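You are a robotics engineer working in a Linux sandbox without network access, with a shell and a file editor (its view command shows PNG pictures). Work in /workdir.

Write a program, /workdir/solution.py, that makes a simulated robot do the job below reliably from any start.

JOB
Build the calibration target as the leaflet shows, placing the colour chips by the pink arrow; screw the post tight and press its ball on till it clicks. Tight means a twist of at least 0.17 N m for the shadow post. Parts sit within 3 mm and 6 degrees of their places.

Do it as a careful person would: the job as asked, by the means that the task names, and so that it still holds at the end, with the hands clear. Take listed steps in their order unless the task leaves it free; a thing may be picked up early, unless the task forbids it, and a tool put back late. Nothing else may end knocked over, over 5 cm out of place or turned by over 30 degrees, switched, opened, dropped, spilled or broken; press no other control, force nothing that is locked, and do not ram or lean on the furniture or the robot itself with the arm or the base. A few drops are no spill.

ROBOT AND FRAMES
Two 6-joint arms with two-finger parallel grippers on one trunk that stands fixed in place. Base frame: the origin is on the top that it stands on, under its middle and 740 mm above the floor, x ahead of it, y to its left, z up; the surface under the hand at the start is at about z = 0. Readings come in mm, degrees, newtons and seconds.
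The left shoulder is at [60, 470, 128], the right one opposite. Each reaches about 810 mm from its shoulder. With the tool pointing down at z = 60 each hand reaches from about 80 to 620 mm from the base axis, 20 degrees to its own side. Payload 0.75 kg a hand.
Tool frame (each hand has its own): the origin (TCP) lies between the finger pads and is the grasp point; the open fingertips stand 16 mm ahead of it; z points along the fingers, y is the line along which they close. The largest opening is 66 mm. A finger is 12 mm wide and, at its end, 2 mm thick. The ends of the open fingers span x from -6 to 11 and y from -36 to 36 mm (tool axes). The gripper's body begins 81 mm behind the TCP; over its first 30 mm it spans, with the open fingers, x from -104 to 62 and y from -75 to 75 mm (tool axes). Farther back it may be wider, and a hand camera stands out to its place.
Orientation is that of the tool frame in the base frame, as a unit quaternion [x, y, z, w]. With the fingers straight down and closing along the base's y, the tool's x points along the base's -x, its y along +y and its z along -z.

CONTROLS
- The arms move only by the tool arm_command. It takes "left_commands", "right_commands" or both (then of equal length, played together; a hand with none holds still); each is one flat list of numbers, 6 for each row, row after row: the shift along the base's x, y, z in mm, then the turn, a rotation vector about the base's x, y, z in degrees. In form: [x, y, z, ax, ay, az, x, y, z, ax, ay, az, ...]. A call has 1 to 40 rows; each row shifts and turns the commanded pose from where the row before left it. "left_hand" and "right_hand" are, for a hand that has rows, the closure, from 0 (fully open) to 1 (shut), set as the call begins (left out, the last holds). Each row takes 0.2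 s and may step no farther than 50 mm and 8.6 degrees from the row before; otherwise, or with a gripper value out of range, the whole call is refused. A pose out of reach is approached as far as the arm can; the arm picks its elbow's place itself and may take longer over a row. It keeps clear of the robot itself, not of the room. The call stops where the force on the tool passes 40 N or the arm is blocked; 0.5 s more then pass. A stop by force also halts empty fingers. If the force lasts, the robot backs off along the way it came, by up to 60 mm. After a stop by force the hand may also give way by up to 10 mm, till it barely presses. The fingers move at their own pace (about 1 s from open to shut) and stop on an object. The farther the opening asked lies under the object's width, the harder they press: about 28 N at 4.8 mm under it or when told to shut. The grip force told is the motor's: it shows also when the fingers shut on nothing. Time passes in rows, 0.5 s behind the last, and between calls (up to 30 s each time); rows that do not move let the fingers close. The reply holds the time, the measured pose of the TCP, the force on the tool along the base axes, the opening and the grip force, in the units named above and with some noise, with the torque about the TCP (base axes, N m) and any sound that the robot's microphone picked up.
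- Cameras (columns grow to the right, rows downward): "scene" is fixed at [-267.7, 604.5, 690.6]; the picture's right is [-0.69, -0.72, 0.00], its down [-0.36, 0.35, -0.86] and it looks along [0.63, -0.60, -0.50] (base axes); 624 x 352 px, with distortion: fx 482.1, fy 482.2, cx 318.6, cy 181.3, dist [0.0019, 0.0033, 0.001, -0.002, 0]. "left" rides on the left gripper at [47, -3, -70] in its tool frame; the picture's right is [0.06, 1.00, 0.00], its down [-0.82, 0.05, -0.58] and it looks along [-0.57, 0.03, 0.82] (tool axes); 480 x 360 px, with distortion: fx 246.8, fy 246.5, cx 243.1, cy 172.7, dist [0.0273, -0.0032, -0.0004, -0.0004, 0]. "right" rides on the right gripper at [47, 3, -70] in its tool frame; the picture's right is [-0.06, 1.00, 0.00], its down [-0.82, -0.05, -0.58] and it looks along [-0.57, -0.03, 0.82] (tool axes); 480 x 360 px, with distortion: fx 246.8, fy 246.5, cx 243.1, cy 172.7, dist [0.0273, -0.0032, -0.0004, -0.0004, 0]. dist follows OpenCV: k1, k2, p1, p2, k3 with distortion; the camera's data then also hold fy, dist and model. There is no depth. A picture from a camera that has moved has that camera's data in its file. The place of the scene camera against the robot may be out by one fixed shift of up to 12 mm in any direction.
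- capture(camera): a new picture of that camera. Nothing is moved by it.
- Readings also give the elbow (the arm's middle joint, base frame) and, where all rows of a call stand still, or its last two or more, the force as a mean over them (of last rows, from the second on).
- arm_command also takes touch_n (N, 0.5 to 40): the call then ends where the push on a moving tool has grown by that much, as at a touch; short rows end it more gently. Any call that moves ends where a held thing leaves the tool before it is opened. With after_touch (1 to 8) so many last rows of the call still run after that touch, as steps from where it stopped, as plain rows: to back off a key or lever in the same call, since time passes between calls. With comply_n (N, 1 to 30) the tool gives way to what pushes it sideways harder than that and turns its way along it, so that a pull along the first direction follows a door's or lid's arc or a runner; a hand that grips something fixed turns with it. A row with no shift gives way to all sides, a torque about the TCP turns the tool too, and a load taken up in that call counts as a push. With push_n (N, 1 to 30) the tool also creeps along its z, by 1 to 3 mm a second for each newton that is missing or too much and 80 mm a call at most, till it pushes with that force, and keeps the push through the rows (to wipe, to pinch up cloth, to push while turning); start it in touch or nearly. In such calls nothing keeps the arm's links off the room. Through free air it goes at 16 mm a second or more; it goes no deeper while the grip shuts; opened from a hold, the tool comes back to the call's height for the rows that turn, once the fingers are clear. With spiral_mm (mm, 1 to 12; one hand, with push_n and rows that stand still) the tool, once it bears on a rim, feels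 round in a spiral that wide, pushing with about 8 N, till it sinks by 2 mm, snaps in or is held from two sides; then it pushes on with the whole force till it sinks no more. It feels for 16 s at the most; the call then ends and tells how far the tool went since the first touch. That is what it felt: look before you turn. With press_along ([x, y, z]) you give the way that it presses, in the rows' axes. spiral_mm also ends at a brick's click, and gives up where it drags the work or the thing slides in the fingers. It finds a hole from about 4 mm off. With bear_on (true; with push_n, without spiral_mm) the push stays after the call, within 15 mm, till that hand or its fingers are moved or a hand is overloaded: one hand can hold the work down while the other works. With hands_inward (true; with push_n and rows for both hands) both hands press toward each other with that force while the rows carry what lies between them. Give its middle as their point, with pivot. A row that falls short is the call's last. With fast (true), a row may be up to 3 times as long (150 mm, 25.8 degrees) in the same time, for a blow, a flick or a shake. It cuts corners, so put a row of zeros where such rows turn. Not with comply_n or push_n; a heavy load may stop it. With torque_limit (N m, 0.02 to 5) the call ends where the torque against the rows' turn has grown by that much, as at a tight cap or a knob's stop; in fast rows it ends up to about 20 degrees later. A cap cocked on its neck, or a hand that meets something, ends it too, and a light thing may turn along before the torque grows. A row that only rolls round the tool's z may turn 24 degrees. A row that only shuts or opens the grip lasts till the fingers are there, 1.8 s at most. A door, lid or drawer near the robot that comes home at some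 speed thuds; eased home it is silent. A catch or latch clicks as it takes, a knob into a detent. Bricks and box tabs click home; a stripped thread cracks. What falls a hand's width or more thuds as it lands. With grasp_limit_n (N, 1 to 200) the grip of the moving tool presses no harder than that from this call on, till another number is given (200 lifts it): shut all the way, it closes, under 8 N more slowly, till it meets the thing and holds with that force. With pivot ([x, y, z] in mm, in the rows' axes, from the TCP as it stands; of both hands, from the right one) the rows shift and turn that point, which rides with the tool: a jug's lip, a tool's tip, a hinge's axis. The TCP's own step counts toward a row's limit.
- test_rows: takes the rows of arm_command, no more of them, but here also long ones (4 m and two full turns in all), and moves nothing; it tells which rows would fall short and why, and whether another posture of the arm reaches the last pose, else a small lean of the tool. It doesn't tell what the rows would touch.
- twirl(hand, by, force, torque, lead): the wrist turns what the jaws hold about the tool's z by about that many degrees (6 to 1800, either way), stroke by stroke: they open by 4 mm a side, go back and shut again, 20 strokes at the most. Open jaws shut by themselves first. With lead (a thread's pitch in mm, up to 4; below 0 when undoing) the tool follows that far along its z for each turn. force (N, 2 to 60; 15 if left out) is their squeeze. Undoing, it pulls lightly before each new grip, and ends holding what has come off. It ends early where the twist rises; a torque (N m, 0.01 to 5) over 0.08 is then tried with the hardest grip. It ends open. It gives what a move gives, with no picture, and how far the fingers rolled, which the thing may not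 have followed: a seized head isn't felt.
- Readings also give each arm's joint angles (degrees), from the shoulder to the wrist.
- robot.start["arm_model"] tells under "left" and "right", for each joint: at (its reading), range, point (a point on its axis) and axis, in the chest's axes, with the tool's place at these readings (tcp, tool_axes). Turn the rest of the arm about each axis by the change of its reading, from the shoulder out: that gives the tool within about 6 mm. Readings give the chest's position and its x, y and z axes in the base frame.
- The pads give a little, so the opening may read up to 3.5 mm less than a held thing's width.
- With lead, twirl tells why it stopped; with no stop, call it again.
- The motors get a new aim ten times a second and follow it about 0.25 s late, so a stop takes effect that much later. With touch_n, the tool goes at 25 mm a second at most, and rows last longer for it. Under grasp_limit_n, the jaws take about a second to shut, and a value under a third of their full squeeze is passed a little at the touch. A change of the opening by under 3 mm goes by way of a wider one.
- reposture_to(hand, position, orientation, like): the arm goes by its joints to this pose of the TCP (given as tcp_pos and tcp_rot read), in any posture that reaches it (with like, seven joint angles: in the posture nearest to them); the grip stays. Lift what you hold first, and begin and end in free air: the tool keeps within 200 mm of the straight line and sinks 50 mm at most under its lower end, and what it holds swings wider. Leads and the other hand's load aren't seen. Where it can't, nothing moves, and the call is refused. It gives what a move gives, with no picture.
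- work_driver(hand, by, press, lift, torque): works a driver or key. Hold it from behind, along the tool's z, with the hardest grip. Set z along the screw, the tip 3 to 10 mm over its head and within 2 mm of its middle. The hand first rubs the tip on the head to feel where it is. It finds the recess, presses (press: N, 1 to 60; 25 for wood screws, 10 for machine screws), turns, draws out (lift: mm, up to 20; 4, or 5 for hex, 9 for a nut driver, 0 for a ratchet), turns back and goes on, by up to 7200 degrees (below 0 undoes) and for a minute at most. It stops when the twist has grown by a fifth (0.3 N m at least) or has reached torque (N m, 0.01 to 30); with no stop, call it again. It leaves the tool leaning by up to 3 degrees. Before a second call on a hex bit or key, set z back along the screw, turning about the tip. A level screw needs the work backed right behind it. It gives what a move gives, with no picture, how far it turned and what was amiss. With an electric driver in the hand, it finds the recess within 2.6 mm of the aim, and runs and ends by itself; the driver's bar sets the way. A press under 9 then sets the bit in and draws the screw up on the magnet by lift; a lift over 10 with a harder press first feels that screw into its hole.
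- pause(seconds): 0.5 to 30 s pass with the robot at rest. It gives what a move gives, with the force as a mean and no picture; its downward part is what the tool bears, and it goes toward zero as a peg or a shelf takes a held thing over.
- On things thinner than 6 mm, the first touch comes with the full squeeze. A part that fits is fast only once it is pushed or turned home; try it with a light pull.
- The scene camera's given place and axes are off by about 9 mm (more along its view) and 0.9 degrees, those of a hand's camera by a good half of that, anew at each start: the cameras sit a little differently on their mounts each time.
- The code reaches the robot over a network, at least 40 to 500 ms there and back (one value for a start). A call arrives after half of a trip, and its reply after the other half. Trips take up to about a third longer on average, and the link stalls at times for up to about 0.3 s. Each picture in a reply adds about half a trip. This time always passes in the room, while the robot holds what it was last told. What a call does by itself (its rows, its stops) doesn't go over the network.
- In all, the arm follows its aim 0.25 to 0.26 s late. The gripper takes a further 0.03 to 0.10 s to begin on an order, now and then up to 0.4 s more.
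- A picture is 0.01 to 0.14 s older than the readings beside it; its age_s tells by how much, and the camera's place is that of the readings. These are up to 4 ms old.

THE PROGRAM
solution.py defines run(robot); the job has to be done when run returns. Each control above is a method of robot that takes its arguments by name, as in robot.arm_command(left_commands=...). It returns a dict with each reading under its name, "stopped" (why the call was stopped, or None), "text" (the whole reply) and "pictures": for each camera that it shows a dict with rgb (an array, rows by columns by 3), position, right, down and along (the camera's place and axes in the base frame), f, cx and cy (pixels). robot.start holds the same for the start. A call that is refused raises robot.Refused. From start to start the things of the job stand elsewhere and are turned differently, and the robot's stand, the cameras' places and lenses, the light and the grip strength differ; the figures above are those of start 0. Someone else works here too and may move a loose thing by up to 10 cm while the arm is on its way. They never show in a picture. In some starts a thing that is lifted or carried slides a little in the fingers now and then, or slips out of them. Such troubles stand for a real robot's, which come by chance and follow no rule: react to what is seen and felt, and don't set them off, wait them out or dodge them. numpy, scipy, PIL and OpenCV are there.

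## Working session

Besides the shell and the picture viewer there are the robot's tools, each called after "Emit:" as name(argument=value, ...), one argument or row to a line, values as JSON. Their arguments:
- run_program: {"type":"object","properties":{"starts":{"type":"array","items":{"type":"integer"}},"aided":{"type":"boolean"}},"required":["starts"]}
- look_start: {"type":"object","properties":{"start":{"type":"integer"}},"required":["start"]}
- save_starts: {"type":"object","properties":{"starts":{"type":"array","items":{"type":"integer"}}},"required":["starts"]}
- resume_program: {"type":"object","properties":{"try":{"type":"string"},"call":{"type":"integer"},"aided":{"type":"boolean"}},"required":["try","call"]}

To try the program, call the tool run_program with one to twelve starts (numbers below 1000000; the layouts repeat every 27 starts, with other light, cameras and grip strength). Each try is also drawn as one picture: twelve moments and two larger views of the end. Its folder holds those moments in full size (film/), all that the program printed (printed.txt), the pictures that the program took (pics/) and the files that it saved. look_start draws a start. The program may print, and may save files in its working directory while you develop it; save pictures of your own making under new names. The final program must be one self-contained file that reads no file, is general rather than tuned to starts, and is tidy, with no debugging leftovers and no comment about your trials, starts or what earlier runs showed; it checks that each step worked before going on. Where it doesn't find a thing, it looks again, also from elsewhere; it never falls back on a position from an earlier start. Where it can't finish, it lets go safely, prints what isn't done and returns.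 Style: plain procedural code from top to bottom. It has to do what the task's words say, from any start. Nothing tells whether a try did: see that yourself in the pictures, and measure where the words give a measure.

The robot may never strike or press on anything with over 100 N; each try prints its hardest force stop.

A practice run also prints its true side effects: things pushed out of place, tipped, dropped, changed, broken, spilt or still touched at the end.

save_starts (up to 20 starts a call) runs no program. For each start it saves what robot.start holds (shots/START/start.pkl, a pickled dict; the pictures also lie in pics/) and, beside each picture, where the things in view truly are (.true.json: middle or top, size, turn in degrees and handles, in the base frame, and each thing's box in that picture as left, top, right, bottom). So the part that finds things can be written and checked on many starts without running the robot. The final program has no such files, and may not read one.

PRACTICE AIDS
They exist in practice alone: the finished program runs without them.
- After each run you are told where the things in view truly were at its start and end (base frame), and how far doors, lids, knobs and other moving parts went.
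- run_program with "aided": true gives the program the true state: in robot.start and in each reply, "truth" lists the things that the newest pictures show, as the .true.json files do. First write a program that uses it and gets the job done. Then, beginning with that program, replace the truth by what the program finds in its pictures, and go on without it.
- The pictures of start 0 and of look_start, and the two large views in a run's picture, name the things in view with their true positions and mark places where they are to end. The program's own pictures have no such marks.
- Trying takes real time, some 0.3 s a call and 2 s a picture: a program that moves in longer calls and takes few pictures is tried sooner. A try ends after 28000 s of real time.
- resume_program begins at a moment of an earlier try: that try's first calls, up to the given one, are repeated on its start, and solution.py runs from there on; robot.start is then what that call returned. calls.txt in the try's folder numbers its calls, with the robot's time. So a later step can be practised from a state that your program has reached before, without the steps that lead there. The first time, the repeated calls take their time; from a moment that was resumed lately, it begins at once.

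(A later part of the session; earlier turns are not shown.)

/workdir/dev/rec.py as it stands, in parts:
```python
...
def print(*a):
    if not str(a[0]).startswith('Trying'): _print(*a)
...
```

Emit:
run_program(
  starts=[28,36,39,57,59,64,65,67,70,73,77,78],
)

```text
start 28: the program ran to its end; ended at 685 s after 395 calls; force stops 0; side effects: none; picture: runs/033_start28/film.png
truly, at the start (base frame, mm): target plate middle [371.0, -252.0, 30.0], turned 164.0 degrees; black target ring middle [235.0, -533.0, 7.0], turned -4.0 degrees; grey target ring middle [152.0, -186.0, 7.0], turned -169.0 degrees; white target ring middle [456.0, -446.0, 17.0], turned 149.0 degrees; red colour chip middle [382.0, -3.0, 19.0], turned 162.0 degrees; orange colour chip middle [296.0, 76.0, 9.0], turned 69.0 degrees; yellow colour chip middle [254.0, 88.0, 9.0], turned -179.0 degrees; green colour chip middle [443.0, -40.0, 19.0], turned -43.0 degrees; blue colour chip middle [330.0, -31.0, 19.0], turned -4.0 degrees; purple colour chip middle [193.0, -17.0, 11.0], turned 80.0 degrees; shadow post middle [211.0, -353.0, 42.0], turned 154.0 degrees; post ball middle [196.0, -451.0, 10.0], turned 99.0 degrees; target kit board middle [360.0, -232.0, 8.0], turned -90.0 degrees; orange t-shirt middle [480.0, 189.0, 39.0], its own corners (two of the hem, then the upper outer ends) [[475.0, 108.0, 6.0], [457.0, 184.0, 5.0], [578.0, 205.0, 5.0], [407.0, 128.0, 7.0]], the middle of its top edge [533.0, 281.0, 6.0], 17% lying open; leaflet middle [630.0, -188.0, 133.0], turned -90.0 degrees; laundry basket middle [490.0, 287.0, 38.0], turned -180.0 degrees
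truly, at the end (base frame, mm): target plate middle [371.0, -252.0, 30.0], turned 164.0 degrees; black target ring middle [371.0, -252.0, 32.0], turned 100.0 degrees; grey target ring middle [370.0, -252.0, 33.0], turned 145.0 degrees; white target ring middle [369.0, -252.0, 33.0], turned 178.0 degrees; red colour chip middle [355.0, -309.0, 35.0], turned 164.0 degrees; orange colour chip middle [329.0, -209.0, 35.0], turned 44.0 degrees; yellow colour chip middle [429.0, -237.0, 35.0], turned -166.0 degrees; green colour chip middle [313.0, -267.0, 35.0], turned -75.0 degrees; blue colour chip middle [412.0, -295.0, 35.0], turned -45.0 degrees; purple colour chip middle [387.0, -194.0, 35.0], turned 164.0 degrees; shadow post middle [371.0, -252.0, 70.0], turned -76.0 degrees; post ball middle [371.0, -252.0, 105.0], turned 132.0 degrees; target kit board middle [360.0, -232.0, 8.0], turned -90.0 degrees; leaflet middle [630.0, -188.0, 133.0], turned -90.0 degrees; blue t-shirt middle [508.0, 408.0, 39.0], its own corners (two of the hem, then the upper outer ends) [[569.0, 433.0, 5.0], [518.0, 386.0, 5.0], [401.0, 419.0, 5.0], [484.0, 448.0, 5.0]], the middle of its top edge [492.0, 428.0, 82.0], 17% lying open; laundry basket middle [490.0, 287.0, 38.0], turned -180.0 degrees
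171 laid down purple chip
wring 0.3
358 laid down ball
[text] 383 heard: snap
The calibration target is built.
cpu 46.6 calls 395

start 36: the program ran to its end; ended at 830 s after 387 calls; force stops 0; side effects: none; picture: runs/033_start36/film.png
truly, at the start (base frame, mm): target plate middle [357.0, -202.0, 30.0], turned -90.0 degrees; black target ring middle [248.0, -472.0, 17.0], turned -97.0 degrees; grey target ring middle [298.0, -381.0, 17.0], turned 21.0 degrees; white target ring middle [468.0, -420.0, 17.0], turned -22.0 degrees; red colour chip middle [482.0, 28.0, 19.0], turned -96.0 degrees; orange colour chip middle [305.0, 112.0, 9.0], turned -168.0 degrees; yellow colour chip middle [241.0, 73.0, 9.0], turned 50.0 degrees; green colour chip middle [460.0, -48.0, 19.0], turned -12.0 degrees; blue colour chip middle [374.0, 5.0, 19.0], turned 126.0 degrees; purple colour chip middle [199.0, -42.0, 15.0], turned 136.0 degrees; shadow post middle [211.0, -390.0, 42.0], turned 73.0 degrees; post ball middle [173.0, -145.0, 10.0], turned 92.0 degrees; blue t-shirt middle [508.0, 408.0, 39.0], its own corners (two of the hem, then the upper outer ends) [[569.0, 434.0, 5.0], [518.0, 386.0, 5.0], [401.0, 419.0, 5.0], [484.0, 448.0, 5.0]], the middle of its top edge [492.0, 429.0, 82.0], 17% lying open; laundry basket middle [490.0, 288.0, 38.0], turned -180.0 degrees; orange t-shirt middle [480.0, 189.0, 39.0], its own corners (two of the hem, then the upper outer ends) [[475.0, 108.0, 6.0], [457.0, 184.0, 5.0], [578.0, 206.0, 5.0], [407.0, 128.0, 7.0]], the middle of its top edge [533.0, 281.0, 6.0], 17% lying open; target kit board middle [357.0, -247.0, 8.0], turned -90.0 degrees
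truly, at the end (base frame, mm): target plate middle [356.0, -203.0, 30.0], turned -90.0 degrees; black target ring middle [357.0, -202.0, 32.0], turned -55.0 degrees; grey target ring middle [357.0, -202.0, 33.0], turned 51.0 degrees; white target ring middle [356.0, -202.0, 33.0], turned -23.0 degrees; red colour chip middle [416.0, -203.0, 35.0], turned 90.0 degrees; orange colour chip middle [326.0, -255.0, 35.0], turned -30.0 degrees; yellow colour chip middle [327.0, -151.0, 35.0], turned 29.0 degrees; green colour chip middle [386.0, -255.0, 35.0], turned -60.0 degrees; blue colour chip middle [386.0, -150.0, 35.0], turned 60.0 degrees; purple colour chip middle [296.0, -203.0, 35.0], turned 180.0 degrees; shadow post middle [356.0, -203.0, 70.0], turned -133.0 degrees; post ball middle [356.0, -203.0, 105.0], turned 62.0 degrees; target kit board middle [357.0, -247.0, 8.0], turned -90.0 degrees; blue t-shirt middle [508.0, 408.0, 39.0], its own corners (two of the hem, then the upper outer ends) [[569.0, 434.0, 5.0], [518.0, 386.0, 5.0], [401.0, 419.0, 5.0], [484.0, 448.0, 5.0]], the middle of its top edge [492.0, 429.0, 82.0], 17% lying open; leaflet middle [628.0, -228.0, 133.0], turned -91.0 degrees; laundry basket middle [490.0, 288.0, 38.0], turned -180.0 degrees
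126 laid down orange chip
163 laid down red chip
wring 0.27
[text] 375 heard: snap
The calibration target is built.
cpu 49.4 calls 387

start 39: the program ran to its end; ended at 943 s after 486 calls; force stops 0; side effects: none; picture: runs/033_start39/film.png
truly, at the start (base frame, mm): target plate middle [297.0, -222.0, 30.0], turned 71.0 degrees; black target ring middle [497.0, -342.0, 17.0], turned -179.0 degrees; grey target ring middle [402.0, -402.0, 17.0], turned 25.0 degrees; white target ring middle [297.0, -525.0, 13.0], turned 82.0 degrees; orange colour chip middle [312.0, 95.0, 9.0], turned -14.0 degrees; yellow colour chip middle [208.0, 64.0, 9.0], turned 59.0 degrees; green colour chip middle [490.0, -4.0, 19.0], turned 1.0 degrees; blue colour chip middle [350.0, -47.0, 19.0], turned -96.0 degrees; purple colour chip middle [273.0, -3.0, 19.0], turned 20.0 degrees; shadow post middle [222.0, -456.0, 42.0], turned 126.0 degrees; post ball middle [412.0, -544.0, 10.0], turned -33.0 degrees; blue t-shirt middle [508.0, 408.0, 39.0], its own corners (two of the hem, then the upper outer ends) [[569.0, 434.0, 5.0], [518.0, 386.0, 5.0], [401.0, 419.0, 5.0], [484.0, 448.0, 5.0]], the middle of its top edge [492.0, 429.0, 82.0], 17% lying open; laundry basket middle [490.0, 288.0, 38.0], turned -180.0 degrees; orange t-shirt middle [480.0, 189.0, 39.0], its own corners (two of the hem, then the upper outer ends) [[475.0, 108.0, 6.0], [457.0, 184.0, 5.0], [578.0, 206.0, 5.0], [407.0, 128.0, 7.0]], the middle of its top edge [533.0, 281.0, 6.0], 17% lying open; target kit board middle [360.0, -232.0, 8.0], turned -90.0 degrees
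truly, at the end (base frame, mm): target plate middle [297.0, -222.0, 30.0], turned 71.0 degrees; black target ring middle [297.0, -222.0, 32.0], turned 87.0 degrees; grey target ring middle [297.0, -221.0, 33.0], turned 52.0 degrees; white target ring middle [297.0, -221.0, 33.0], turned -147.0 degrees; red colour chip middle [240.0, -202.0, 35.0], turned -109.0 degrees; orange colour chip middle [342.0, -182.0, 35.0], turned -49.0 degrees; yellow colour chip middle [308.0, -281.0, 35.0], turned -79.0 degrees; green colour chip middle [286.0, -163.0, 35.0], turned -169.0 degrees; blue colour chip middle [252.0, -261.0, 35.0], turned -139.0 degrees; purple colour chip middle [353.0, -241.0, 35.0], turned -20.0 degrees; shadow post middle [297.0, -222.0, 70.0], turned -52.0 degrees; post ball middle [297.0, -222.0, 105.0], turned 76.0 degrees; blue t-shirt middle [508.0, 408.0, 39.0], its own corners (two of the hem, then the upper outer ends) [[569.0, 434.0, 5.0], [518.0, 386.0, 5.0], [401.0, 419.0, 5.0], [484.0, 448.0, 5.0]], the middle of its top edge [492.0, 429.0, 82.0], 17% lying open; target kit board middle [360.0, -232.0, 8.0], turned -90.0 degrees; laundry basket middle [490.0, 288.0, 38.0], turned -180.0 degrees; orange t-shirt middle [480.0, 189.0, 39.0], its own corners (two of the hem, then the upper outer ends) [[475.0, 108.0, 6.0], [457.0, 184.0, 5.0], [578.0, 206.0, 5.0], [407.0, 128.0, 7.0]], the middle of its top edge [533.0, 281.0, 6.0], 17% lying open
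138 laid down orange chip
236 laid down green chip
wring 0.27
431 laid down ball
451 laid down ball
[text] 474 heard: snap
The calibration target is built.
cpu 65.6 calls 486

start 57: the program ran to its end; ended at 817 s after 426 calls; force stops 0; side effects: none; picture: runs/033_start57/film.png
truly, at the start (base frame, mm): target plate middle [360.0, -187.0, 30.0], turned -90.0 degrees; black target ring middle [326.0, -439.0, 17.0], turned -95.0 degrees; grey target ring middle [460.0, -519.0, 14.0], turned 8.0 degrees; white target ring middle [256.0, -370.0, 17.0], turned -127.0 degrees; red colour chip middle [430.0, 13.0, 19.0], turned -82.0 degrees; orange colour chip middle [385.0, 2.0, 19.0], turned 102.0 degrees; yellow colour chip middle [267.0, 45.0, 19.0], turned 173.0 degrees; green colour chip middle [467.0, -33.0, 19.0], turned 6.0 degrees; blue colour chip middle [299.0, -45.0, 19.0], turned -170.0 degrees; purple colour chip middle [195.0, -66.0, 9.0], turned 24.0 degrees; shadow post middle [418.0, -423.0, 42.0], turned -61.0 degrees; post ball middle [285.0, -486.0, 20.0], turned 10.0 degrees; blue t-shirt middle [508.0, 408.0, 39.0], its own corners (two of the hem, then the upper outer ends) [[569.0, 433.0, 5.0], [518.0, 386.0, 5.0], [401.0, 419.0, 5.0], [484.0, 448.0, 5.0]], the middle of its top edge [492.0, 428.0, 82.0], 17% lying open; laundry basket middle [490.0, 287.0, 38.0], turned -180.0 degrees; target kit board middle [360.0, -232.0, 8.0], turned -90.0 degrees; orange t-shirt middle [480.0, 189.0, 39.0], its own corners (two of the hem, then the upper outer ends) [[475.0, 108.0, 6.0], [457.0, 184.0, 5.0], [578.0, 205.0, 5.0], [407.0, 128.0, 7.0]], the middle of its top edge [533.0, 281.0, 6.0], 17% lying open
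truly, at the end (base frame, mm): target plate middle [360.0, -187.0, 30.0], turned -90.0 degrees; black target ring middle [360.0, -187.0, 32.0], turned -62.0 degrees; grey target ring middle [360.0, -186.0, 33.0], turned 141.0 degrees; white target ring middle [359.0, -186.0, 33.0], turned -112.0 degrees; red colour chip middle [420.0, -187.0, 35.0], turned -90.0 degrees; orange colour chip middle [330.0, -238.0, 35.0], turned 150.0 degrees; yellow colour chip middle [330.0, -135.0, 35.0], turned 120.0 degrees; green colour chip middle [390.0, -238.0, 35.0], turned 30.0 degrees; blue colour chip middle [390.0, -135.0, 35.0], turned 150.0 degrees; purple colour chip middle [300.0, -187.0, 35.0], turned 0.0 degrees; shadow post middle [360.0, -187.0, 70.0], turned 109.0 degrees; post ball middle [360.0, -187.0, 105.0], turned 58.0 degrees; target kit board middle [360.0, -232.0, 8.0], turned -90.0 degrees; leaflet middle [630.0, -188.0, 133.0], turned -90.0 degrees; blue t-shirt middle [508.0, 408.0, 39.0], its own corners (two of the hem, then the upper outer ends) [[569.0, 433.0, 5.0], [518.0, 386.0, 5.0], [401.0, 419.0, 5.0], [484.0, 448.0, 5.0]], the middle of its top edge [492.0, 428.0, 82.0], 17% lying open; laundry basket middle [490.0, 287.0, 38.0], turned -180.0 degrees
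wring 0.27
[text] 414 heard: snap
The calibration target is built.
cpu 46.4 calls 426

start 59: the program ran to its end; ended at 869 s after 415 calls; force stops 0; side effects: none; picture: runs/033_start59/film.png
truly, at the start (base frame, mm): target plate middle [360.0, -187.0, 30.0], turned -90.0 degrees; black target ring middle [204.0, -228.0, 13.0], turned 69.0 degrees; grey target ring middle [107.0, -327.0, 7.0], turned 121.0 degrees; white target ring middle [471.0, -383.0, 17.0], turned -19.0 degrees; red colour chip middle [411.0, 36.0, 19.0], turned 73.0 degrees; orange colour chip middle [329.0, 5.0, 19.0], turned 140.0 degrees; yellow colour chip middle [243.0, 45.0, 19.0], turned 150.0 degrees; green colour chip middle [430.0, -47.0, 19.0], turned -70.0 degrees; blue colour chip middle [350.0, -47.0, 19.0], turned -96.0 degrees; purple colour chip middle [216.0, -32.0, 19.0], turned -17.0 degrees; shadow post middle [386.0, -335.0, 42.0], turned 11.0 degrees; post ball middle [186.0, -122.0, 10.0], turned 116.0 degrees; orange t-shirt middle [480.0, 189.0, 39.0], its own corners (two of the hem, then the upper outer ends) [[475.0, 108.0, 6.0], [457.0, 184.0, 5.0], [578.0, 205.0, 5.0], [407.0, 128.0, 7.0]], the middle of its top edge [533.0, 281.0, 6.0], 17% lying open; target kit board middle [360.0, -232.0, 8.0], turned -90.0 degrees; laundry basket middle [490.0, 287.0, 38.0], turned -180.0 degrees; leaflet middle [629.0, -225.0, 133.0], turned -89.0 degrees
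truly, at the end (base frame, mm): target plate middle [360.0, -187.0, 30.0], turned -90.0 degrees; black target ring middle [359.0, -187.0, 32.0], turned -72.0 degrees; grey target ring middle [359.0, -187.0, 33.0], turned 92.0 degrees; white target ring middle [359.0, -187.0, 33.0], turned -18.0 degrees; red colour chip middle [419.0, -187.0, 35.0], turned 180.0 degrees; orange colour chip middle [330.0, -239.0, 35.0], turned 150.0 degrees; yellow colour chip middle [329.0, -135.0, 35.0], turned 120.0 degrees; green colour chip middle [390.0, -239.0, 35.0], turned -59.0 degrees; blue colour chip middle [390.0, -136.0, 35.0], turned -120.0 degrees; purple colour chip middle [299.0, -187.0, 35.0], turned -1.0 degrees; shadow post middle [360.0, -187.0, 70.0], turned 111.0 degrees; post ball middle [360.0, -187.0, 105.0], turned 117.0 degrees; target kit board middle [360.0, -232.0, 8.0], turned -90.0 degrees; leaflet middle [629.0, -225.0, 133.0], turned -89.0 degrees; blue t-shirt middle [508.0, 408.0, 39.0], its own corners (two of the hem, then the upper outer ends) [[569.0, 433.0, 5.0], [518.0, 386.0, 5.0], [401.0, 419.0, 5.0], [484.0, 448.0, 5.0]], the middle of its top edge [492.0, 428.0, 82.0], 17% lying open; laundry basket middle [490.0, 287.0, 38.0], turned -180.0 degrees
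wring 0.27
[text] 403 heard: snap
The calibration target is built.
cpu 51.0 calls 415

start 64: the program ran to its end; ended at 691 s after 388 calls; force stops 0; side effects: none; picture: runs/033_start64/film.png
truly, at the start (base frame, mm): target plate middle [360.0, -187.0, 30.0], turned -90.0 degrees; black target ring middle [305.0, -446.0, 17.0], turned -48.0 degrees; grey target ring middle [478.0, -467.0, 17.0], turned 45.0 degrees; white target ring middle [216.0, -457.0, 17.0], turned 15.0 degrees; red colour chip middle [436.0, 42.0, 19.0], turned 79.0 degrees; orange colour chip middle [302.0, 58.0, 14.0], turned -50.0 degrees; yellow colour chip middle [232.0, 24.0, 19.0], turned 27.0 degrees; green colour chip middle [426.0, -26.0, 19.0], turned 81.0 degrees; blue colour chip middle [248.0, -38.0, 19.0], turned -19.0 degrees; purple colour chip middle [176.0, -61.0, 9.0], turned 41.0 degrees; shadow post middle [281.0, -493.0, 42.0], turned 177.0 degrees; post ball middle [444.0, -398.0, 20.0], turned 34.0 degrees; blue t-shirt middle [508.0, 408.0, 39.0], its own corners (two of the hem, then the upper outer ends) [[569.0, 433.0, 5.0], [518.0, 386.0, 5.0], [401.0, 419.0, 5.0], [484.0, 448.0, 5.0]], the middle of its top edge [492.0, 428.0, 82.0], 17% lying open; laundry basket middle [490.0, 287.0, 38.0], turned -180.0 degrees; target kit board middle [360.0, -232.0, 8.0], turned -90.0 degrees; orange t-shirt middle [480.0, 189.0, 39.0], its own corners (two of the hem, then the upper outer ends) [[475.0, 108.0, 6.0], [457.0, 184.0, 5.0], [578.0, 205.0, 5.0], [407.0, 128.0, 7.0]], the middle of its top edge [533.0, 281.0, 6.0], 17% lying open
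truly, at the end (base frame, mm): target plate middle [360.0, -187.0, 30.0], turned -90.0 degrees; black target ring middle [360.0, -187.0, 32.0], turned -19.0 degrees; grey target ring middle [361.0, -187.0, 33.0], turned 149.0 degrees; white target ring middle [361.0, -186.0, 33.0], turned 59.0 degrees; red colour chip middle [420.0, -187.0, 35.0], turned 0.0 degrees; orange colour chip middle [330.0, -239.0, 35.0], turned 149.0 degrees; yellow colour chip middle [331.0, -135.0, 35.0], turned 30.0 degrees; green colour chip middle [390.0, -239.0, 35.0], turned 30.0 degrees; blue colour chip middle [390.0, -135.0, 35.0], turned -30.0 degrees; purple colour chip middle [300.0, -187.0, 35.0], turned 0.0 degrees; shadow post middle [360.0, -187.0, 70.0], turned 17.0 degrees; post ball middle [360.0, -187.0, 105.0], turned 62.0 degrees; target kit board middle [360.0, -232.0, 8.0], turned -90.0 degrees; leaflet middle [630.0, -188.0, 133.0], turned -90.0 degrees; blue t-shirt middle [508.0, 408.0, 39.0], its own corners (two of the hem, then the upper outer ends) [[569.0, 433.0, 5.0], [518.0, 386.0, 5.0], [401.0, 419.0, 5.0], [484.0, 448.0, 5.0]], the middle of its top edge [492.0, 428.0, 82.0], 17% lying open; laundry basket middle [490.0, 287.0, 38.0], turned -180.0 degrees
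134 laid down orange chip
168 laid down red chip
wring 0.27
[text] 376 heard: snap
The calibration target is built.
cpu 49.7 calls 388

start 65: the program ran to its end; ended at 786 s after 458 calls; force stops 0; side effects: none; picture: runs/033_start65/film.png
truly, at the start (base frame, mm): target plate middle [355.0, -190.0, 30.0], turned -92.0 degrees; black target ring middle [486.0, -411.0, 17.0], turned -162.0 degrees; grey target ring middle [188.0, -186.0, 12.0], turned -41.0 degrees; white target ring middle [367.0, -500.0, 17.0], turned 176.0 degrees; red colour chip middle [492.0, 10.0, 19.0], turned -148.0 degrees; orange colour chip middle [310.0, 23.0, 19.0], turned 180.0 degrees; yellow colour chip middle [247.0, 66.0, 9.0], turned 51.0 degrees; green colour chip middle [395.0, -36.0, 19.0], turned 70.0 degrees; blue colour chip middle [350.0, -50.0, 19.0], turned -98.0 degrees; purple colour chip middle [222.0, -13.0, 19.0], turned 144.0 degrees; shadow post middle [373.0, -381.0, 42.0], turned -48.0 degrees; post ball middle [226.0, -393.0, 20.0], turned -6.0 degrees; blue t-shirt middle [508.0, 408.0, 39.0], its own corners (two of the hem, then the upper outer ends) [[569.0, 433.0, 5.0], [518.0, 386.0, 5.0], [401.0, 419.0, 5.0], [484.0, 448.0, 5.0]], the middle of its top edge [492.0, 428.0, 82.0], 17% lying open; laundry basket middle [490.0, 287.0, 38.0], turned -180.0 degrees; target kit board middle [353.0, -235.0, 8.0], turned -92.0 degrees; orange t-shirt middle [480.0, 189.0, 39.0], its own corners (two of the hem, then the upper outer ends) [[475.0, 108.0, 6.0], [457.0, 184.0, 5.0], [578.0, 205.0, 5.0], [407.0, 128.0, 7.0]], the middle of its top edge [533.0, 281.0, 6.0], 17% lying open
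truly, at the end (base frame, mm): target plate middle [355.0, -190.0, 30.0], turned -92.0 degrees; black target ring middle [355.0, -190.0, 32.0], turned 104.0 degrees; grey target ring middle [354.0, -190.0, 33.0], turned -167.0 degrees; white target ring middle [354.0, -189.0, 33.0], turned -126.0 degrees; red colour chip middle [414.0, -192.0, 35.0], turned 178.0 degrees; orange colour chip middle [322.0, -241.0, 35.0], turned 148.0 degrees; yellow colour chip middle [327.0, -137.0, 35.0], turned -152.0 degrees; green colour chip middle [383.0, -243.0, 35.0], turned 28.0 degrees; blue colour chip middle [386.0, -139.0, 35.0], turned -122.0 degrees; purple colour chip middle [295.0, -188.0, 35.0], turned 178.0 degrees; shadow post middle [355.0, -190.0, 70.0], turned 104.0 degrees; post ball middle [355.0, -190.0, 105.0], turned 6.0 degrees; target kit board middle [353.0, -235.0, 8.0], turned -92.0 degrees; blue t-shirt middle [508.0, 408.0, 39.0], its own corners (two of the hem, then the upper outer ends) [[569.0, 433.0, 5.0], [518.0, 386.0, 5.0], [401.0, 419.0, 5.0], [484.0, 448.0, 5.0]], the middle of its top edge [492.0, 428.0, 82.0], 17% lying open; laundry basket middle [490.0, 287.0, 38.0], turned -180.0 degrees; leaflet middle [630.0, -188.0, 133.0], turned -90.0 degrees
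186 laid down red chip
wring 0.27
[text] 441 heard: snap
The calibration target is built.
cpu 52.8 calls 458

start 67: the program ran to its end; ended at 716 s after 406 calls; force stops 0; side effects: none; picture: runs/033_start67/film.png
truly, at the start (base frame, mm): target plate middle [394.0, -194.0, 30.0], turned 136.0 degrees; black target ring middle [135.0, -171.0, 7.0], turned 145.0 degrees; grey target ring middle [203.0, -247.0, 14.0], turned 140.0 degrees; white target ring middle [452.0, -413.0, 17.0], turned -96.0 degrees; red colour chip middle [488.0, -25.0, 19.0], turned -92.0 degrees; orange colour chip middle [355.0, -7.0, 19.0], turned 82.0 degrees; yellow colour chip middle [257.0, 110.0, 9.0], turned -130.0 degrees; green colour chip middle [430.0, -47.0, 19.0], turned -70.0 degrees; blue colour chip middle [350.0, -47.0, 19.0], turned -96.0 degrees; purple colour chip middle [270.0, -47.0, 19.0], turned -79.0 degrees; shadow post middle [493.0, -488.0, 42.0], turned -156.0 degrees; post ball middle [254.0, -458.0, 20.0], turned -18.0 degrees; blue t-shirt middle [508.0, 408.0, 39.0], its own corners (two of the hem, then the upper outer ends) [[569.0, 434.0, 5.0], [518.0, 386.0, 5.0], [401.0, 419.0, 5.0], [484.0, 448.0, 5.0]], the middle of its top edge [492.0, 429.0, 82.0], 17% lying open; laundry basket middle [490.0, 288.0, 38.0], turned -180.0 degrees; orange t-shirt middle [480.0, 189.0, 39.0], its own corners (two of the hem, then the upper outer ends) [[475.0, 108.0, 6.0], [457.0, 184.0, 5.0], [578.0, 206.0, 5.0], [407.0, 128.0, 7.0]], the middle of its top edge [533.0, 281.0, 6.0], 17% lying open; target kit board middle [360.0, -232.0, 8.0], turned -90.0 degrees
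truly, at the end (base frame, mm): target plate middle [394.0, -194.0, 30.0], turned 135.0 degrees; black target ring middle [395.0, -193.0, 32.0], turned 116.0 degrees; grey target ring middle [395.0, -193.0, 33.0], turned 8.0 degrees; white target ring middle [396.0, -193.0, 33.0], turned -66.0 degrees; red colour chip middle [353.0, -236.0, 35.0], turned -134.0 degrees; orange colour chip middle [378.0, -136.0, 35.0], turned 16.0 degrees; yellow colour chip middle [452.0, -209.0, 35.0], turned 165.0 degrees; green colour chip middle [336.0, -179.0, 35.0], turned -15.0 degrees; blue colour chip middle [410.0, -252.0, 35.0], turned -164.0 degrees; purple colour chip middle [437.0, -151.0, 35.0], turned -134.0 degrees; shadow post middle [394.0, -194.0, 70.0], turned 104.0 degrees; post ball middle [394.0, -194.0, 105.0], turned 28.0 degrees; leaflet middle [630.0, -188.0, 133.0], turned -90.0 degrees; blue t-shirt middle [508.0, 408.0, 39.0], its own corners (two of the hem, then the upper outer ends) [[569.0, 434.0, 5.0], [518.0, 386.0, 5.0], [401.0, 419.0, 5.0], [484.0, 448.0, 5.0]], the middle of its top edge [492.0, 429.0, 82.0], 17% lying open; target kit board middle [360.0, -232.0, 8.0], turned -90.0 degrees; laundry basket middle [490.0, 288.0, 38.0], turned -180.0 degrees
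wring 0.26
[text] 394 heard: snap
The calibration target is built.
cpu 43.8 calls 406

start 70: the program ran to its end; ended at 768 s after 436 calls; force stops 0; side effects: none; picture: runs/033_start70/film.png
truly, at the start (base frame, mm): target plate middle [360.0, -187.0, 30.0], turned -90.0 degrees; black target ring middle [434.0, -523.0, 12.0], turned 167.0 degrees; grey target ring middle [497.0, -367.0, 17.0], turned -83.0 degrees; white target ring middle [137.0, -326.0, 7.0], turned -158.0 degrees; red colour chip middle [443.0, -3.0, 19.0], turned 29.0 degrees; orange colour chip middle [277.0, 67.0, 9.0], turned 121.0 degrees; yellow colour chip middle [249.0, 21.0, 19.0], turned -177.0 degrees; green colour chip middle [430.0, -47.0, 19.0], turned -70.0 degrees; blue colour chip middle [350.0, -47.0, 19.0], turned -96.0 degrees; purple colour chip middle [212.0, -127.0, 19.0], turned -178.0 degrees; shadow post middle [234.0, -483.0, 42.0], turned -12.0 degrees; post ball middle [182.0, -79.0, 10.0], turned -24.0 degrees; blue t-shirt middle [508.0, 408.0, 39.0], its own corners (two of the hem, then the upper outer ends) [[569.0, 433.0, 5.0], [518.0, 386.0, 5.0], [401.0, 419.0, 5.0], [484.0, 448.0, 5.0]], the middle of its top edge [492.0, 428.0, 82.0], 17% lying open; laundry basket middle [490.0, 287.0, 38.0], turned -180.0 degrees; target kit board middle [360.0, -232.0, 8.0], turned -90.0 degrees; orange t-shirt middle [480.0, 189.0, 39.0], its own corners (two of the hem, then the upper outer ends) [[475.0, 108.0, 6.0], [457.0, 184.0, 5.0], [578.0, 205.0, 5.0], [407.0, 128.0, 7.0]], the middle of its top edge [533.0, 281.0, 6.0], 17% lying open
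truly, at the end (base frame, mm): target plate middle [357.0, -189.0, 30.0], turned -90.0 degrees; black target ring middle [357.0, -189.0, 32.0], turned -54.0 degrees; grey target ring middle [357.0, -189.0, 33.0], turned 172.0 degrees; white target ring middle [357.0, -189.0, 33.0], turned -173.0 degrees; red colour chip middle [418.0, -190.0, 35.0], turned 0.0 degrees; orange colour chip middle [327.0, -241.0, 35.0], turned 59.0 degrees; yellow colour chip middle [328.0, -137.0, 35.0], turned 120.0 degrees; green colour chip middle [387.0, -241.0, 35.0], turned -61.0 degrees; blue colour chip middle [387.0, -138.0, 35.0], turned -120.0 degrees; purple colour chip middle [297.0, -189.0, 35.0], turned 180.0 degrees; shadow post middle [357.0, -189.0, 70.0], turned 170.0 degrees; post ball middle [357.0, -189.0, 105.0], turned -57.0 degrees; target kit board middle [360.0, -232.0, 8.0], turned -90.0 degrees; blue t-shirt middle [508.0, 408.0, 39.0], its own corners (two of the hem, then the upper outer ends) [[569.0, 433.0, 5.0], [518.0, 386.0, 5.0], [401.0, 419.0, 5.0], [484.0, 448.0, 5.0]], the middle of its top edge [492.0, 428.0, 82.0], 17% lying open; laundry basket middle [490.0, 287.0, 38.0], turned -180.0 degrees; leaflet middle [630.0, -188.0, 133.0], turned -90.0 degrees
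150 laid down orange chip
wring 0.28
[text] 424 heard: snap
The calibration target is built.
cpu 47.5 calls 436

start 73: the program ran to its end; ended at 733 s after 409 calls; force stops 0; side effects: none; picture: runs/033_start73/film.png
truly, at the start (base frame, mm): target plate middle [360.0, -187.0, 30.0], turned -90.0 degrees; black target ring middle [303.0, -536.0, 7.0], turned 16.0 degrees; grey target ring middle [356.0, -464.0, 17.0], turned 143.0 degrees; white target ring middle [480.0, -447.0, 17.0], turned -126.0 degrees; red colour chip middle [410.0, 32.0, 19.0], turned -130.0 degrees; orange colour chip middle [350.0, 13.0, 19.0], turned -104.0 degrees; yellow colour chip middle [231.0, 83.0, 9.0], turned -8.0 degrees; green colour chip middle [490.0, -7.0, 19.0], turned -120.0 degrees; blue colour chip middle [377.0, -32.0, 19.0], turned -180.0 degrees; purple colour chip middle [307.0, -40.0, 19.0], turned -75.0 degrees; shadow post middle [194.0, -236.0, 32.0], turned 74.0 degrees; post ball middle [179.0, -394.0, 10.0], turned 137.0 degrees; target kit board middle [360.0, -232.0, 8.0], turned -90.0 degrees; orange t-shirt middle [480.0, 189.0, 39.0], its own corners (two of the hem, then the upper outer ends) [[475.0, 108.0, 6.0], [457.0, 184.0, 5.0], [578.0, 205.0, 5.0], [407.0, 128.0, 7.0]], the middle of its top edge [533.0, 281.0, 6.0], 17% lying open; laundry basket middle [490.0, 287.0, 38.0], turned -180.0 degrees; leaflet middle [630.0, -177.0, 133.0], turned -89.0 degrees
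truly, at the end (base frame, mm): target plate middle [358.0, -190.0, 30.0], turned -92.0 degrees; black target ring middle [358.0, -191.0, 32.0], turned 118.0 degrees; grey target ring middle [359.0, -191.0, 33.0], turned -174.0 degrees; white target ring middle [359.0, -190.0, 33.0], turned -38.0 degrees; red colour chip middle [418.0, -193.0, 35.0], turned 178.0 degrees; orange colour chip middle [326.0, -241.0, 35.0], turned -123.0 degrees; yellow colour chip middle [330.0, -137.0, 35.0], turned -62.0 degrees; green colour chip middle [386.0, -243.0, 35.0], turned -153.0 degrees; blue colour chip middle [390.0, -140.0, 35.0], turned 148.0 degrees; purple colour chip middle [298.0, -188.0, 35.0], turned -92.0 degrees; shadow post middle [358.0, -190.0, 70.0], turned -127.0 degrees; post ball middle [358.0, -190.0, 105.0], turned 135.0 degrees; target kit board middle [360.0, -232.0, 8.0], turned -90.0 degrees; leaflet middle [630.0, -177.0, 133.0], turned -89.0 degrees; blue t-shirt middle [508.0, 408.0, 39.0], its own corners (two of the hem, then the upper outer ends) [[569.0, 433.0, 5.0], [518.0, 386.0, 5.0], [401.0, 419.0, 5.0], [484.0, 448.0, 5.0]], the middle of its top edge [492.0, 428.0, 82.0], 17% lying open; laundry basket middle [490.0, 287.0, 38.0], turned -180.0 degrees
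wring 0.27
373 laid down ball
[text] 397 heard: snap
The calibration target is built.
cpu 45.9 calls 409

start 77: the program ran to its end; ended at 730 s after 395 calls; force stops 0; side effects: none; picture: runs/033_start77/film.png
truly, at the start (base frame, mm): target plate middle [360.0, -187.0, 30.0], turned -90.0 degrees; black target ring middle [503.0, -124.0, 17.0], turned -172.0 degrees; grey target ring middle [207.0, -351.0, 16.0], turned 151.0 degrees; white target ring middle [379.0, -466.0, 17.0], turned -179.0 degrees; red colour chip middle [356.0, 33.0, 19.0], turned -10.0 degrees; orange colour chip middle [307.0, 12.0, 19.0], turned 140.0 degrees; yellow colour chip middle [190.0, 50.0, 9.0], turned -152.0 degrees; green colour chip middle [411.0, -31.0, 19.0], turned 158.0 degrees; blue colour chip middle [334.0, -37.0, 19.0], turned 14.0 degrees; purple colour chip middle [216.0, -75.0, 19.0], turned 122.0 degrees; shadow post middle [271.0, -342.0, 42.0], turned -76.0 degrees; post ball middle [323.0, -405.0, 20.0], turned 24.0 degrees; blue t-shirt middle [508.0, 408.0, 39.0], its own corners (two of the hem, then the upper outer ends) [[569.0, 434.0, 5.0], [518.0, 386.0, 5.0], [401.0, 419.0, 5.0], [484.0, 448.0, 5.0]], the middle of its top edge [492.0, 429.0, 82.0], 17% lying open; laundry basket middle [490.0, 288.0, 38.0], turned -180.0 degrees; orange t-shirt middle [480.0, 189.0, 39.0], its own corners (two of the hem, then the upper outer ends) [[475.0, 108.0, 6.0], [457.0, 184.0, 5.0], [578.0, 206.0, 5.0], [407.0, 128.0, 7.0]], the middle of its top edge [533.0, 281.0, 6.0], 17% lying open; target kit board middle [360.0, -232.0, 8.0], turned -90.0 degrees
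truly, at the end (base frame, mm): target plate middle [360.0, -187.0, 30.0], turned -90.0 degrees; black target ring middle [359.0, -187.0, 32.0], turned 78.0 degrees; grey target ring middle [359.0, -186.0, 33.0], turned -166.0 degrees; white target ring middle [358.0, -186.0, 33.0], turned -99.0 degrees; red colour chip middle [420.0, -187.0, 35.0], turned -91.0 degrees; orange colour chip middle [329.0, -240.0, 35.0], turned 150.0 degrees; yellow colour chip middle [330.0, -135.0, 35.0], turned -150.0 degrees; green colour chip middle [389.0, -239.0, 35.0], turned 120.0 degrees; blue colour chip middle [390.0, -135.0, 35.0], turned 60.0 degrees; purple colour chip middle [299.0, -187.0, 35.0], turned 90.0 degrees; shadow post middle [360.0, -187.0, 70.0], turned 77.0 degrees; post ball middle [360.0, -187.0, 105.0], turned 55.0 degrees; blue t-shirt middle [508.0, 408.0, 39.0], its own corners (two of the hem, then the upper outer ends) [[569.0, 434.0, 5.0], [518.0, 386.0, 5.0], [401.0, 419.0, 5.0], [484.0, 448.0, 5.0]], the middle of its top edge [492.0, 429.0, 82.0], 17% lying open; target kit board middle [360.0, -232.0, 8.0], turned -90.0 degrees; leaflet middle [631.0, -177.0, 133.0], turned -90.0 degrees; laundry basket middle [490.0, 288.0, 38.0], turned -180.0 degrees
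wring 0.25
[text] 383 heard: snap
The calibration target is built.
cpu 45.5 calls 395

start 78: the program ran to its end; ended at 814 s after 420 calls; force stops 0; side effects: none; picture: runs/033_start78/film.png
truly, at the start (base frame, mm): target plate middle [360.0, -187.0, 30.0], turned -90.0 degrees; black target ring middle [292.0, -494.0, 17.0], turned 81.0 degrees; grey target ring middle [392.0, -518.0, 14.0], turned -79.0 degrees; white target ring middle [263.0, -386.0, 17.0], turned -143.0 degrees; red colour chip middle [486.0, 15.0, 19.0], turned -73.0 degrees; orange colour chip middle [408.0, 11.0, 19.0], turned -140.0 degrees; yellow colour chip middle [273.0, 60.0, 14.0], turned -127.0 degrees; green colour chip middle [430.0, -47.0, 19.0], turned -70.0 degrees; blue colour chip middle [323.0, -43.0, 19.0], turned 4.0 degrees; purple colour chip middle [217.0, -71.0, 19.0], turned -176.0 degrees; shadow post middle [493.0, -463.0, 42.0], turned -4.0 degrees; post ball middle [484.0, -333.0, 20.0], turned 59.0 degrees; blue t-shirt middle [508.0, 408.0, 39.0], its own corners (two of the hem, then the upper outer ends) [[569.0, 434.0, 5.0], [518.0, 386.0, 5.0], [401.0, 419.0, 5.0], [484.0, 448.0, 5.0]], the middle of its top edge [492.0, 429.0, 82.0], 17% lying open; laundry basket middle [490.0, 288.0, 38.0], turned -180.0 degrees; orange t-shirt middle [480.0, 189.0, 39.0], its own corners (two of the hem, then the upper outer ends) [[475.0, 108.0, 6.0], [457.0, 184.0, 5.0], [578.0, 206.0, 5.0], [407.0, 128.0, 7.0]], the middle of its top edge [533.0, 281.0, 6.0], 17% lying open; target kit board middle [360.0, -232.0, 8.0], turned -90.0 degrees
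truly, at the end (base frame, mm): target plate middle [360.0, -187.0, 30.0], turned -90.0 degrees; black target ring middle [360.0, -187.0, 32.0], turned 143.0 degrees; grey target ring middle [361.0, -186.0, 33.0], turned 40.0 degrees; white target ring middle [361.0, -186.0, 33.0], turned -114.0 degrees; red colour chip middle [420.0, -187.0, 35.0], turned 90.0 degrees; orange colour chip middle [330.0, -239.0, 35.0], turned -120.0 degrees; yellow colour chip middle [330.0, -135.0, 35.0], turned -150.0 degrees; green colour chip middle [389.0, -239.0, 35.0], turned -60.0 degrees; blue colour chip middle [390.0, -134.0, 35.0], turned -30.0 degrees; purple colour chip middle [300.0, -187.0, 35.0], turned 179.0 degrees; shadow post middle [360.0, -187.0, 70.0], turned -107.0 degrees; post ball middle [360.0, -187.0, 105.0], turned 43.0 degrees; target kit board middle [360.0, -232.0, 8.0], turned -90.0 degrees; blue t-shirt middle [508.0, 408.0, 39.0], its own corners (two of the hem, then the upper outer ends) [[569.0, 434.0, 5.0], [518.0, 386.0, 5.0], [401.0, 419.0, 5.0], [484.0, 448.0, 5.0]], the middle of its top edge [492.0, 429.0, 82.0], 17% lying open; leaflet middle [626.0, -200.0, 133.0], turned -91.0 degrees; laundry basket middle [490.0, 288.0, 38.0], turned -180.0 degrees
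105 laid down yellow chip
180 laid down red chip
250 the green chip has been moved
wring 0.28
[text] 408 heard: snap
The calibration target is built.
cpu 51.3 calls 420
```

View /workdir/runs/033_start39/film.png

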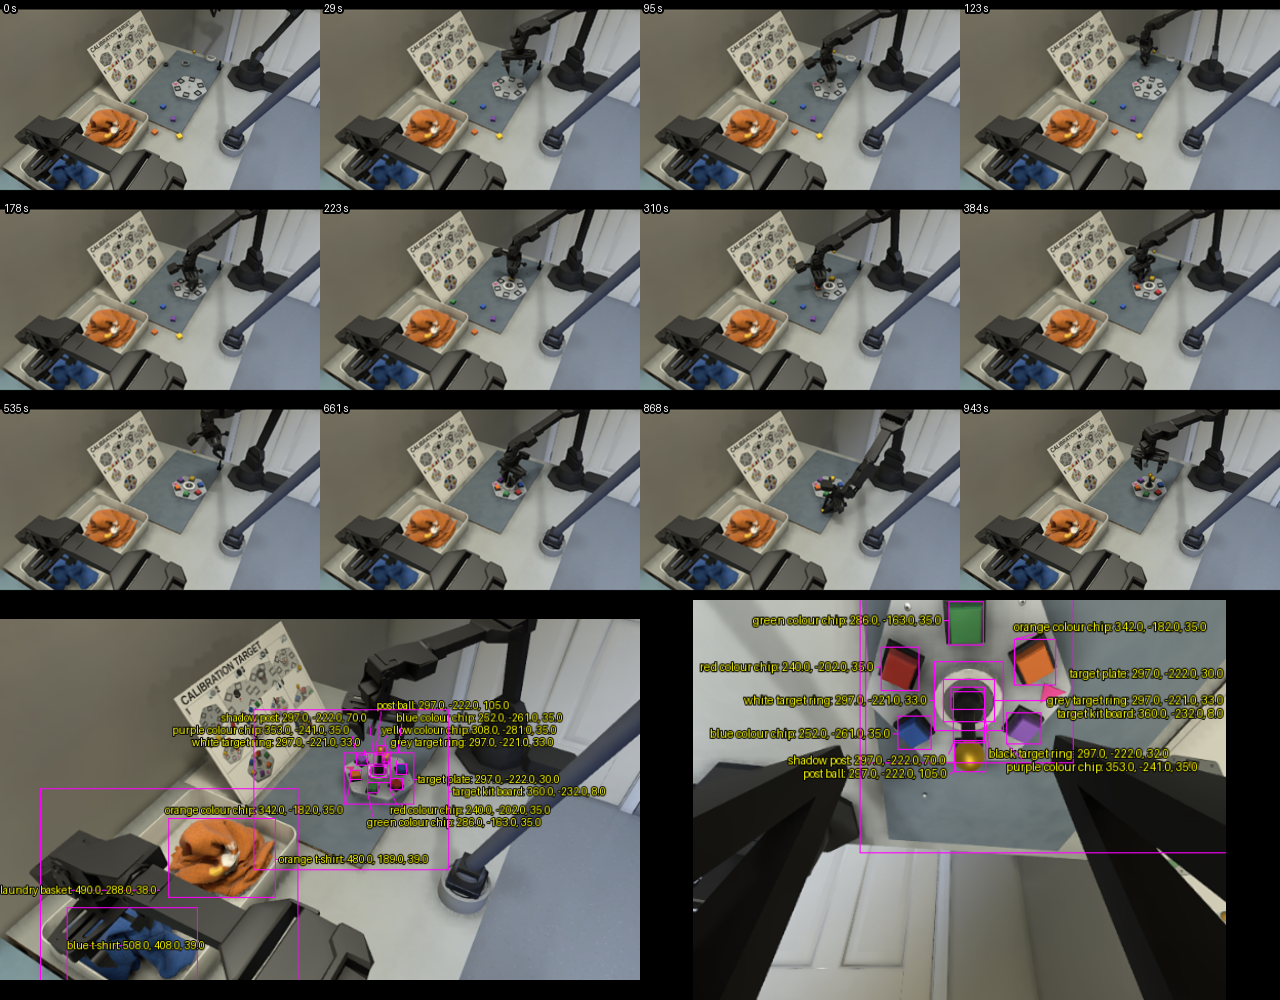

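```bash
cd /workdir; cp solution.py dev/solution_033.py; ls runs/033_start39 runs/033_start39/film; ls shots | head -40; ls shots/1 shots/1/pics; cat dev/show.py; ls dev
```

```text
runs/033_start39:
calls.txt
film
film.png
log.pkl
pics
printed.txt
solution.py
w_ball.pkl
w_black.pkl
w_blue.pkl
w_green.pkl
w_grey.pkl
w_orange.pkl
w_post.pkl
w_purple.pkl
w_ready.pkl
w_red.pkl
w_white.pkl
w_yellow.pkl

runs/033_start39/film:
00_0s.png
01_29s.png
02_95s.png
03_123s.png
04_178s.png
05_223s.png
06_310s.png
07_384s.png
08_535s.png
09_661s.png
10_868s.png
11_943s.png
0
1
10
11
12
13
14
15
16
17
18
19
2
20
21
22
23
24
25
26
27
28
29
3
4
5
6
7
8
9
shots/1:
pics
start.pkl

shots/1/pics:
000_left.json
000_left.png
000_left.true.json
000_right.json
000_right.png
000_right.true.json
000_scene.json
000_scene.png
000_scene.true.json
"""show.py run [kinds]: the notes of a run"""
from off import *
d=glob.glob('/workdir/runs/'+sys.argv[1]+'*')[0]; L,N=run_log(d); kinds=sys.argv[2:]
f=lambda x: np.round(x,1)
for i,k,n in N:
    if kinds and k not in kinds and n.get('name','').split(' ')[0] not in kinds: continue
    s=n.get('name','')[:6]
    if k in('locate','look_for'): print(i,k,s,round(n['share'],2),None if n['place'] is None else (f(n['place'][:3,3]),round(tilt_of(n['place'])),f(n['place'][:3,3]-n['known'][:3,3])))
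    elif k=='pregrasp': print(i,k,s,round(n['share'],2),round(float(n['here']),2),None if n['place'] is None else (f(n['place'][:3,3]-n['planned'][:3,3]),round(tilt_of(n['place']))),'pitch',n['pitch'],'gap',n['gap'])
    elif k=='grip': print(i,k,s,round(n['share'],2),f(difference(n['grip'],n['before'])),'|',round(n['better'],2),f(difference(n['slid'],n['before'])),'at',f(n['grip'][:3,3]))
    elif k=='plate': print(i,k,round(n['share'],2),round(n['count']),f(to_six(inv(n['before'])@n['plate'])))
    elif k=='rest': print(i,k,s,f(n['rest'][:3,3]),round(tilt_of(n['rest'])),f(difference(n['at'],n['rest'])))
    elif k=='stock': print(i,k,'plate',f(to_six(n['plate'])),'board',f(to_six(n['board'])),{a[:6]:(np.round(b[:3,3]).astype(int).tolist(),round(tilt_of(b))) for a,b in n['parts'].items()})
    else: print(i,k,s,{a:(np.round(b,2) if not isinstance(b,(str,type(None))) else b) for a,b in n.items() if a!='name'})
a.png
b.png
ba.py
ba10.pkl
ba3.pkl
ba4.pkl
ba7.pkl
build.sh
common.py
ed.py
exp1.py
exp10.py
exp11.py
exp12.py
exp13.py
exp14.py
exp15.py
exp16.py
exp17.py
exp18.py
exp19.py
exp2.py
exp20.py
exp3.py
exp4.py
exp5.py
exp6.py
exp7.py
exp8.py
exp9.py
fing.py
g1.py
g10.py
g2.py
g3.py
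g4.py
g5.py
g6.py
g7.py
g8.py
g9.py
gt.py
h1.py
h2.py
h3.py
h4.py
h5.py
ip.py
kcal.py
kcal2.py
kin.py
m0.png
m1.png
m1.py
m2.png
m2.py
m3.py
m4.py
m5.py
mont.py
off.py
play.py
prep.py
q.py
rec.py
sag.npy
sag.py
sc.py
show.py
solution_033.py
t1.py
t2.py
t3.py
t4.py
t5.py
t6.py
tab.py
u.py
v1.py
v2.py
vis0.py
```

```bash
cd /workdir; python3 - <<'E'
import json,cv2,numpy as np
tiles=[]
for s in range(27):
    t=json.load(open(f'shots/{s}/pics/000_scene.true.json'))
    if s==0: print(type(t), [x for x in (t if isinstance(t,list) else t.get('things',t)) if 'leaflet' in str(x)])
    L=[x for x in (t if isinstance(t,list) else t.get('things',t)) if 'leaflet' in str(x)]
    im=cv2.imread(f'shots/{s}/pics/000_scene.png')
    if L:
        b=L[0].get('box') or L[0].get('pixels') or [v for k,v in L[0].items() if 'box' in k][0]
        l,tp,r,bt=[int(v) for v in b]
        c=im[max(tp,0):bt,max(l,0):r]
    else: c=im[:190,140:330]
    c=cv2.resize(c,(280,300),interpolation=cv2.INTER_CUBIC); cv2.putText(c,str(s),(5,20),0,0.7,(0,255,255),2)
    tiles.append(c)
tiles.append(tiles[0]*0)
cv2.imwrite('dev/a.png',np.vstack([np.hstack(tiles[i:i+7]) for i in range(0,28,7)]))
E
```

```text
<class 'dict'> []
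```

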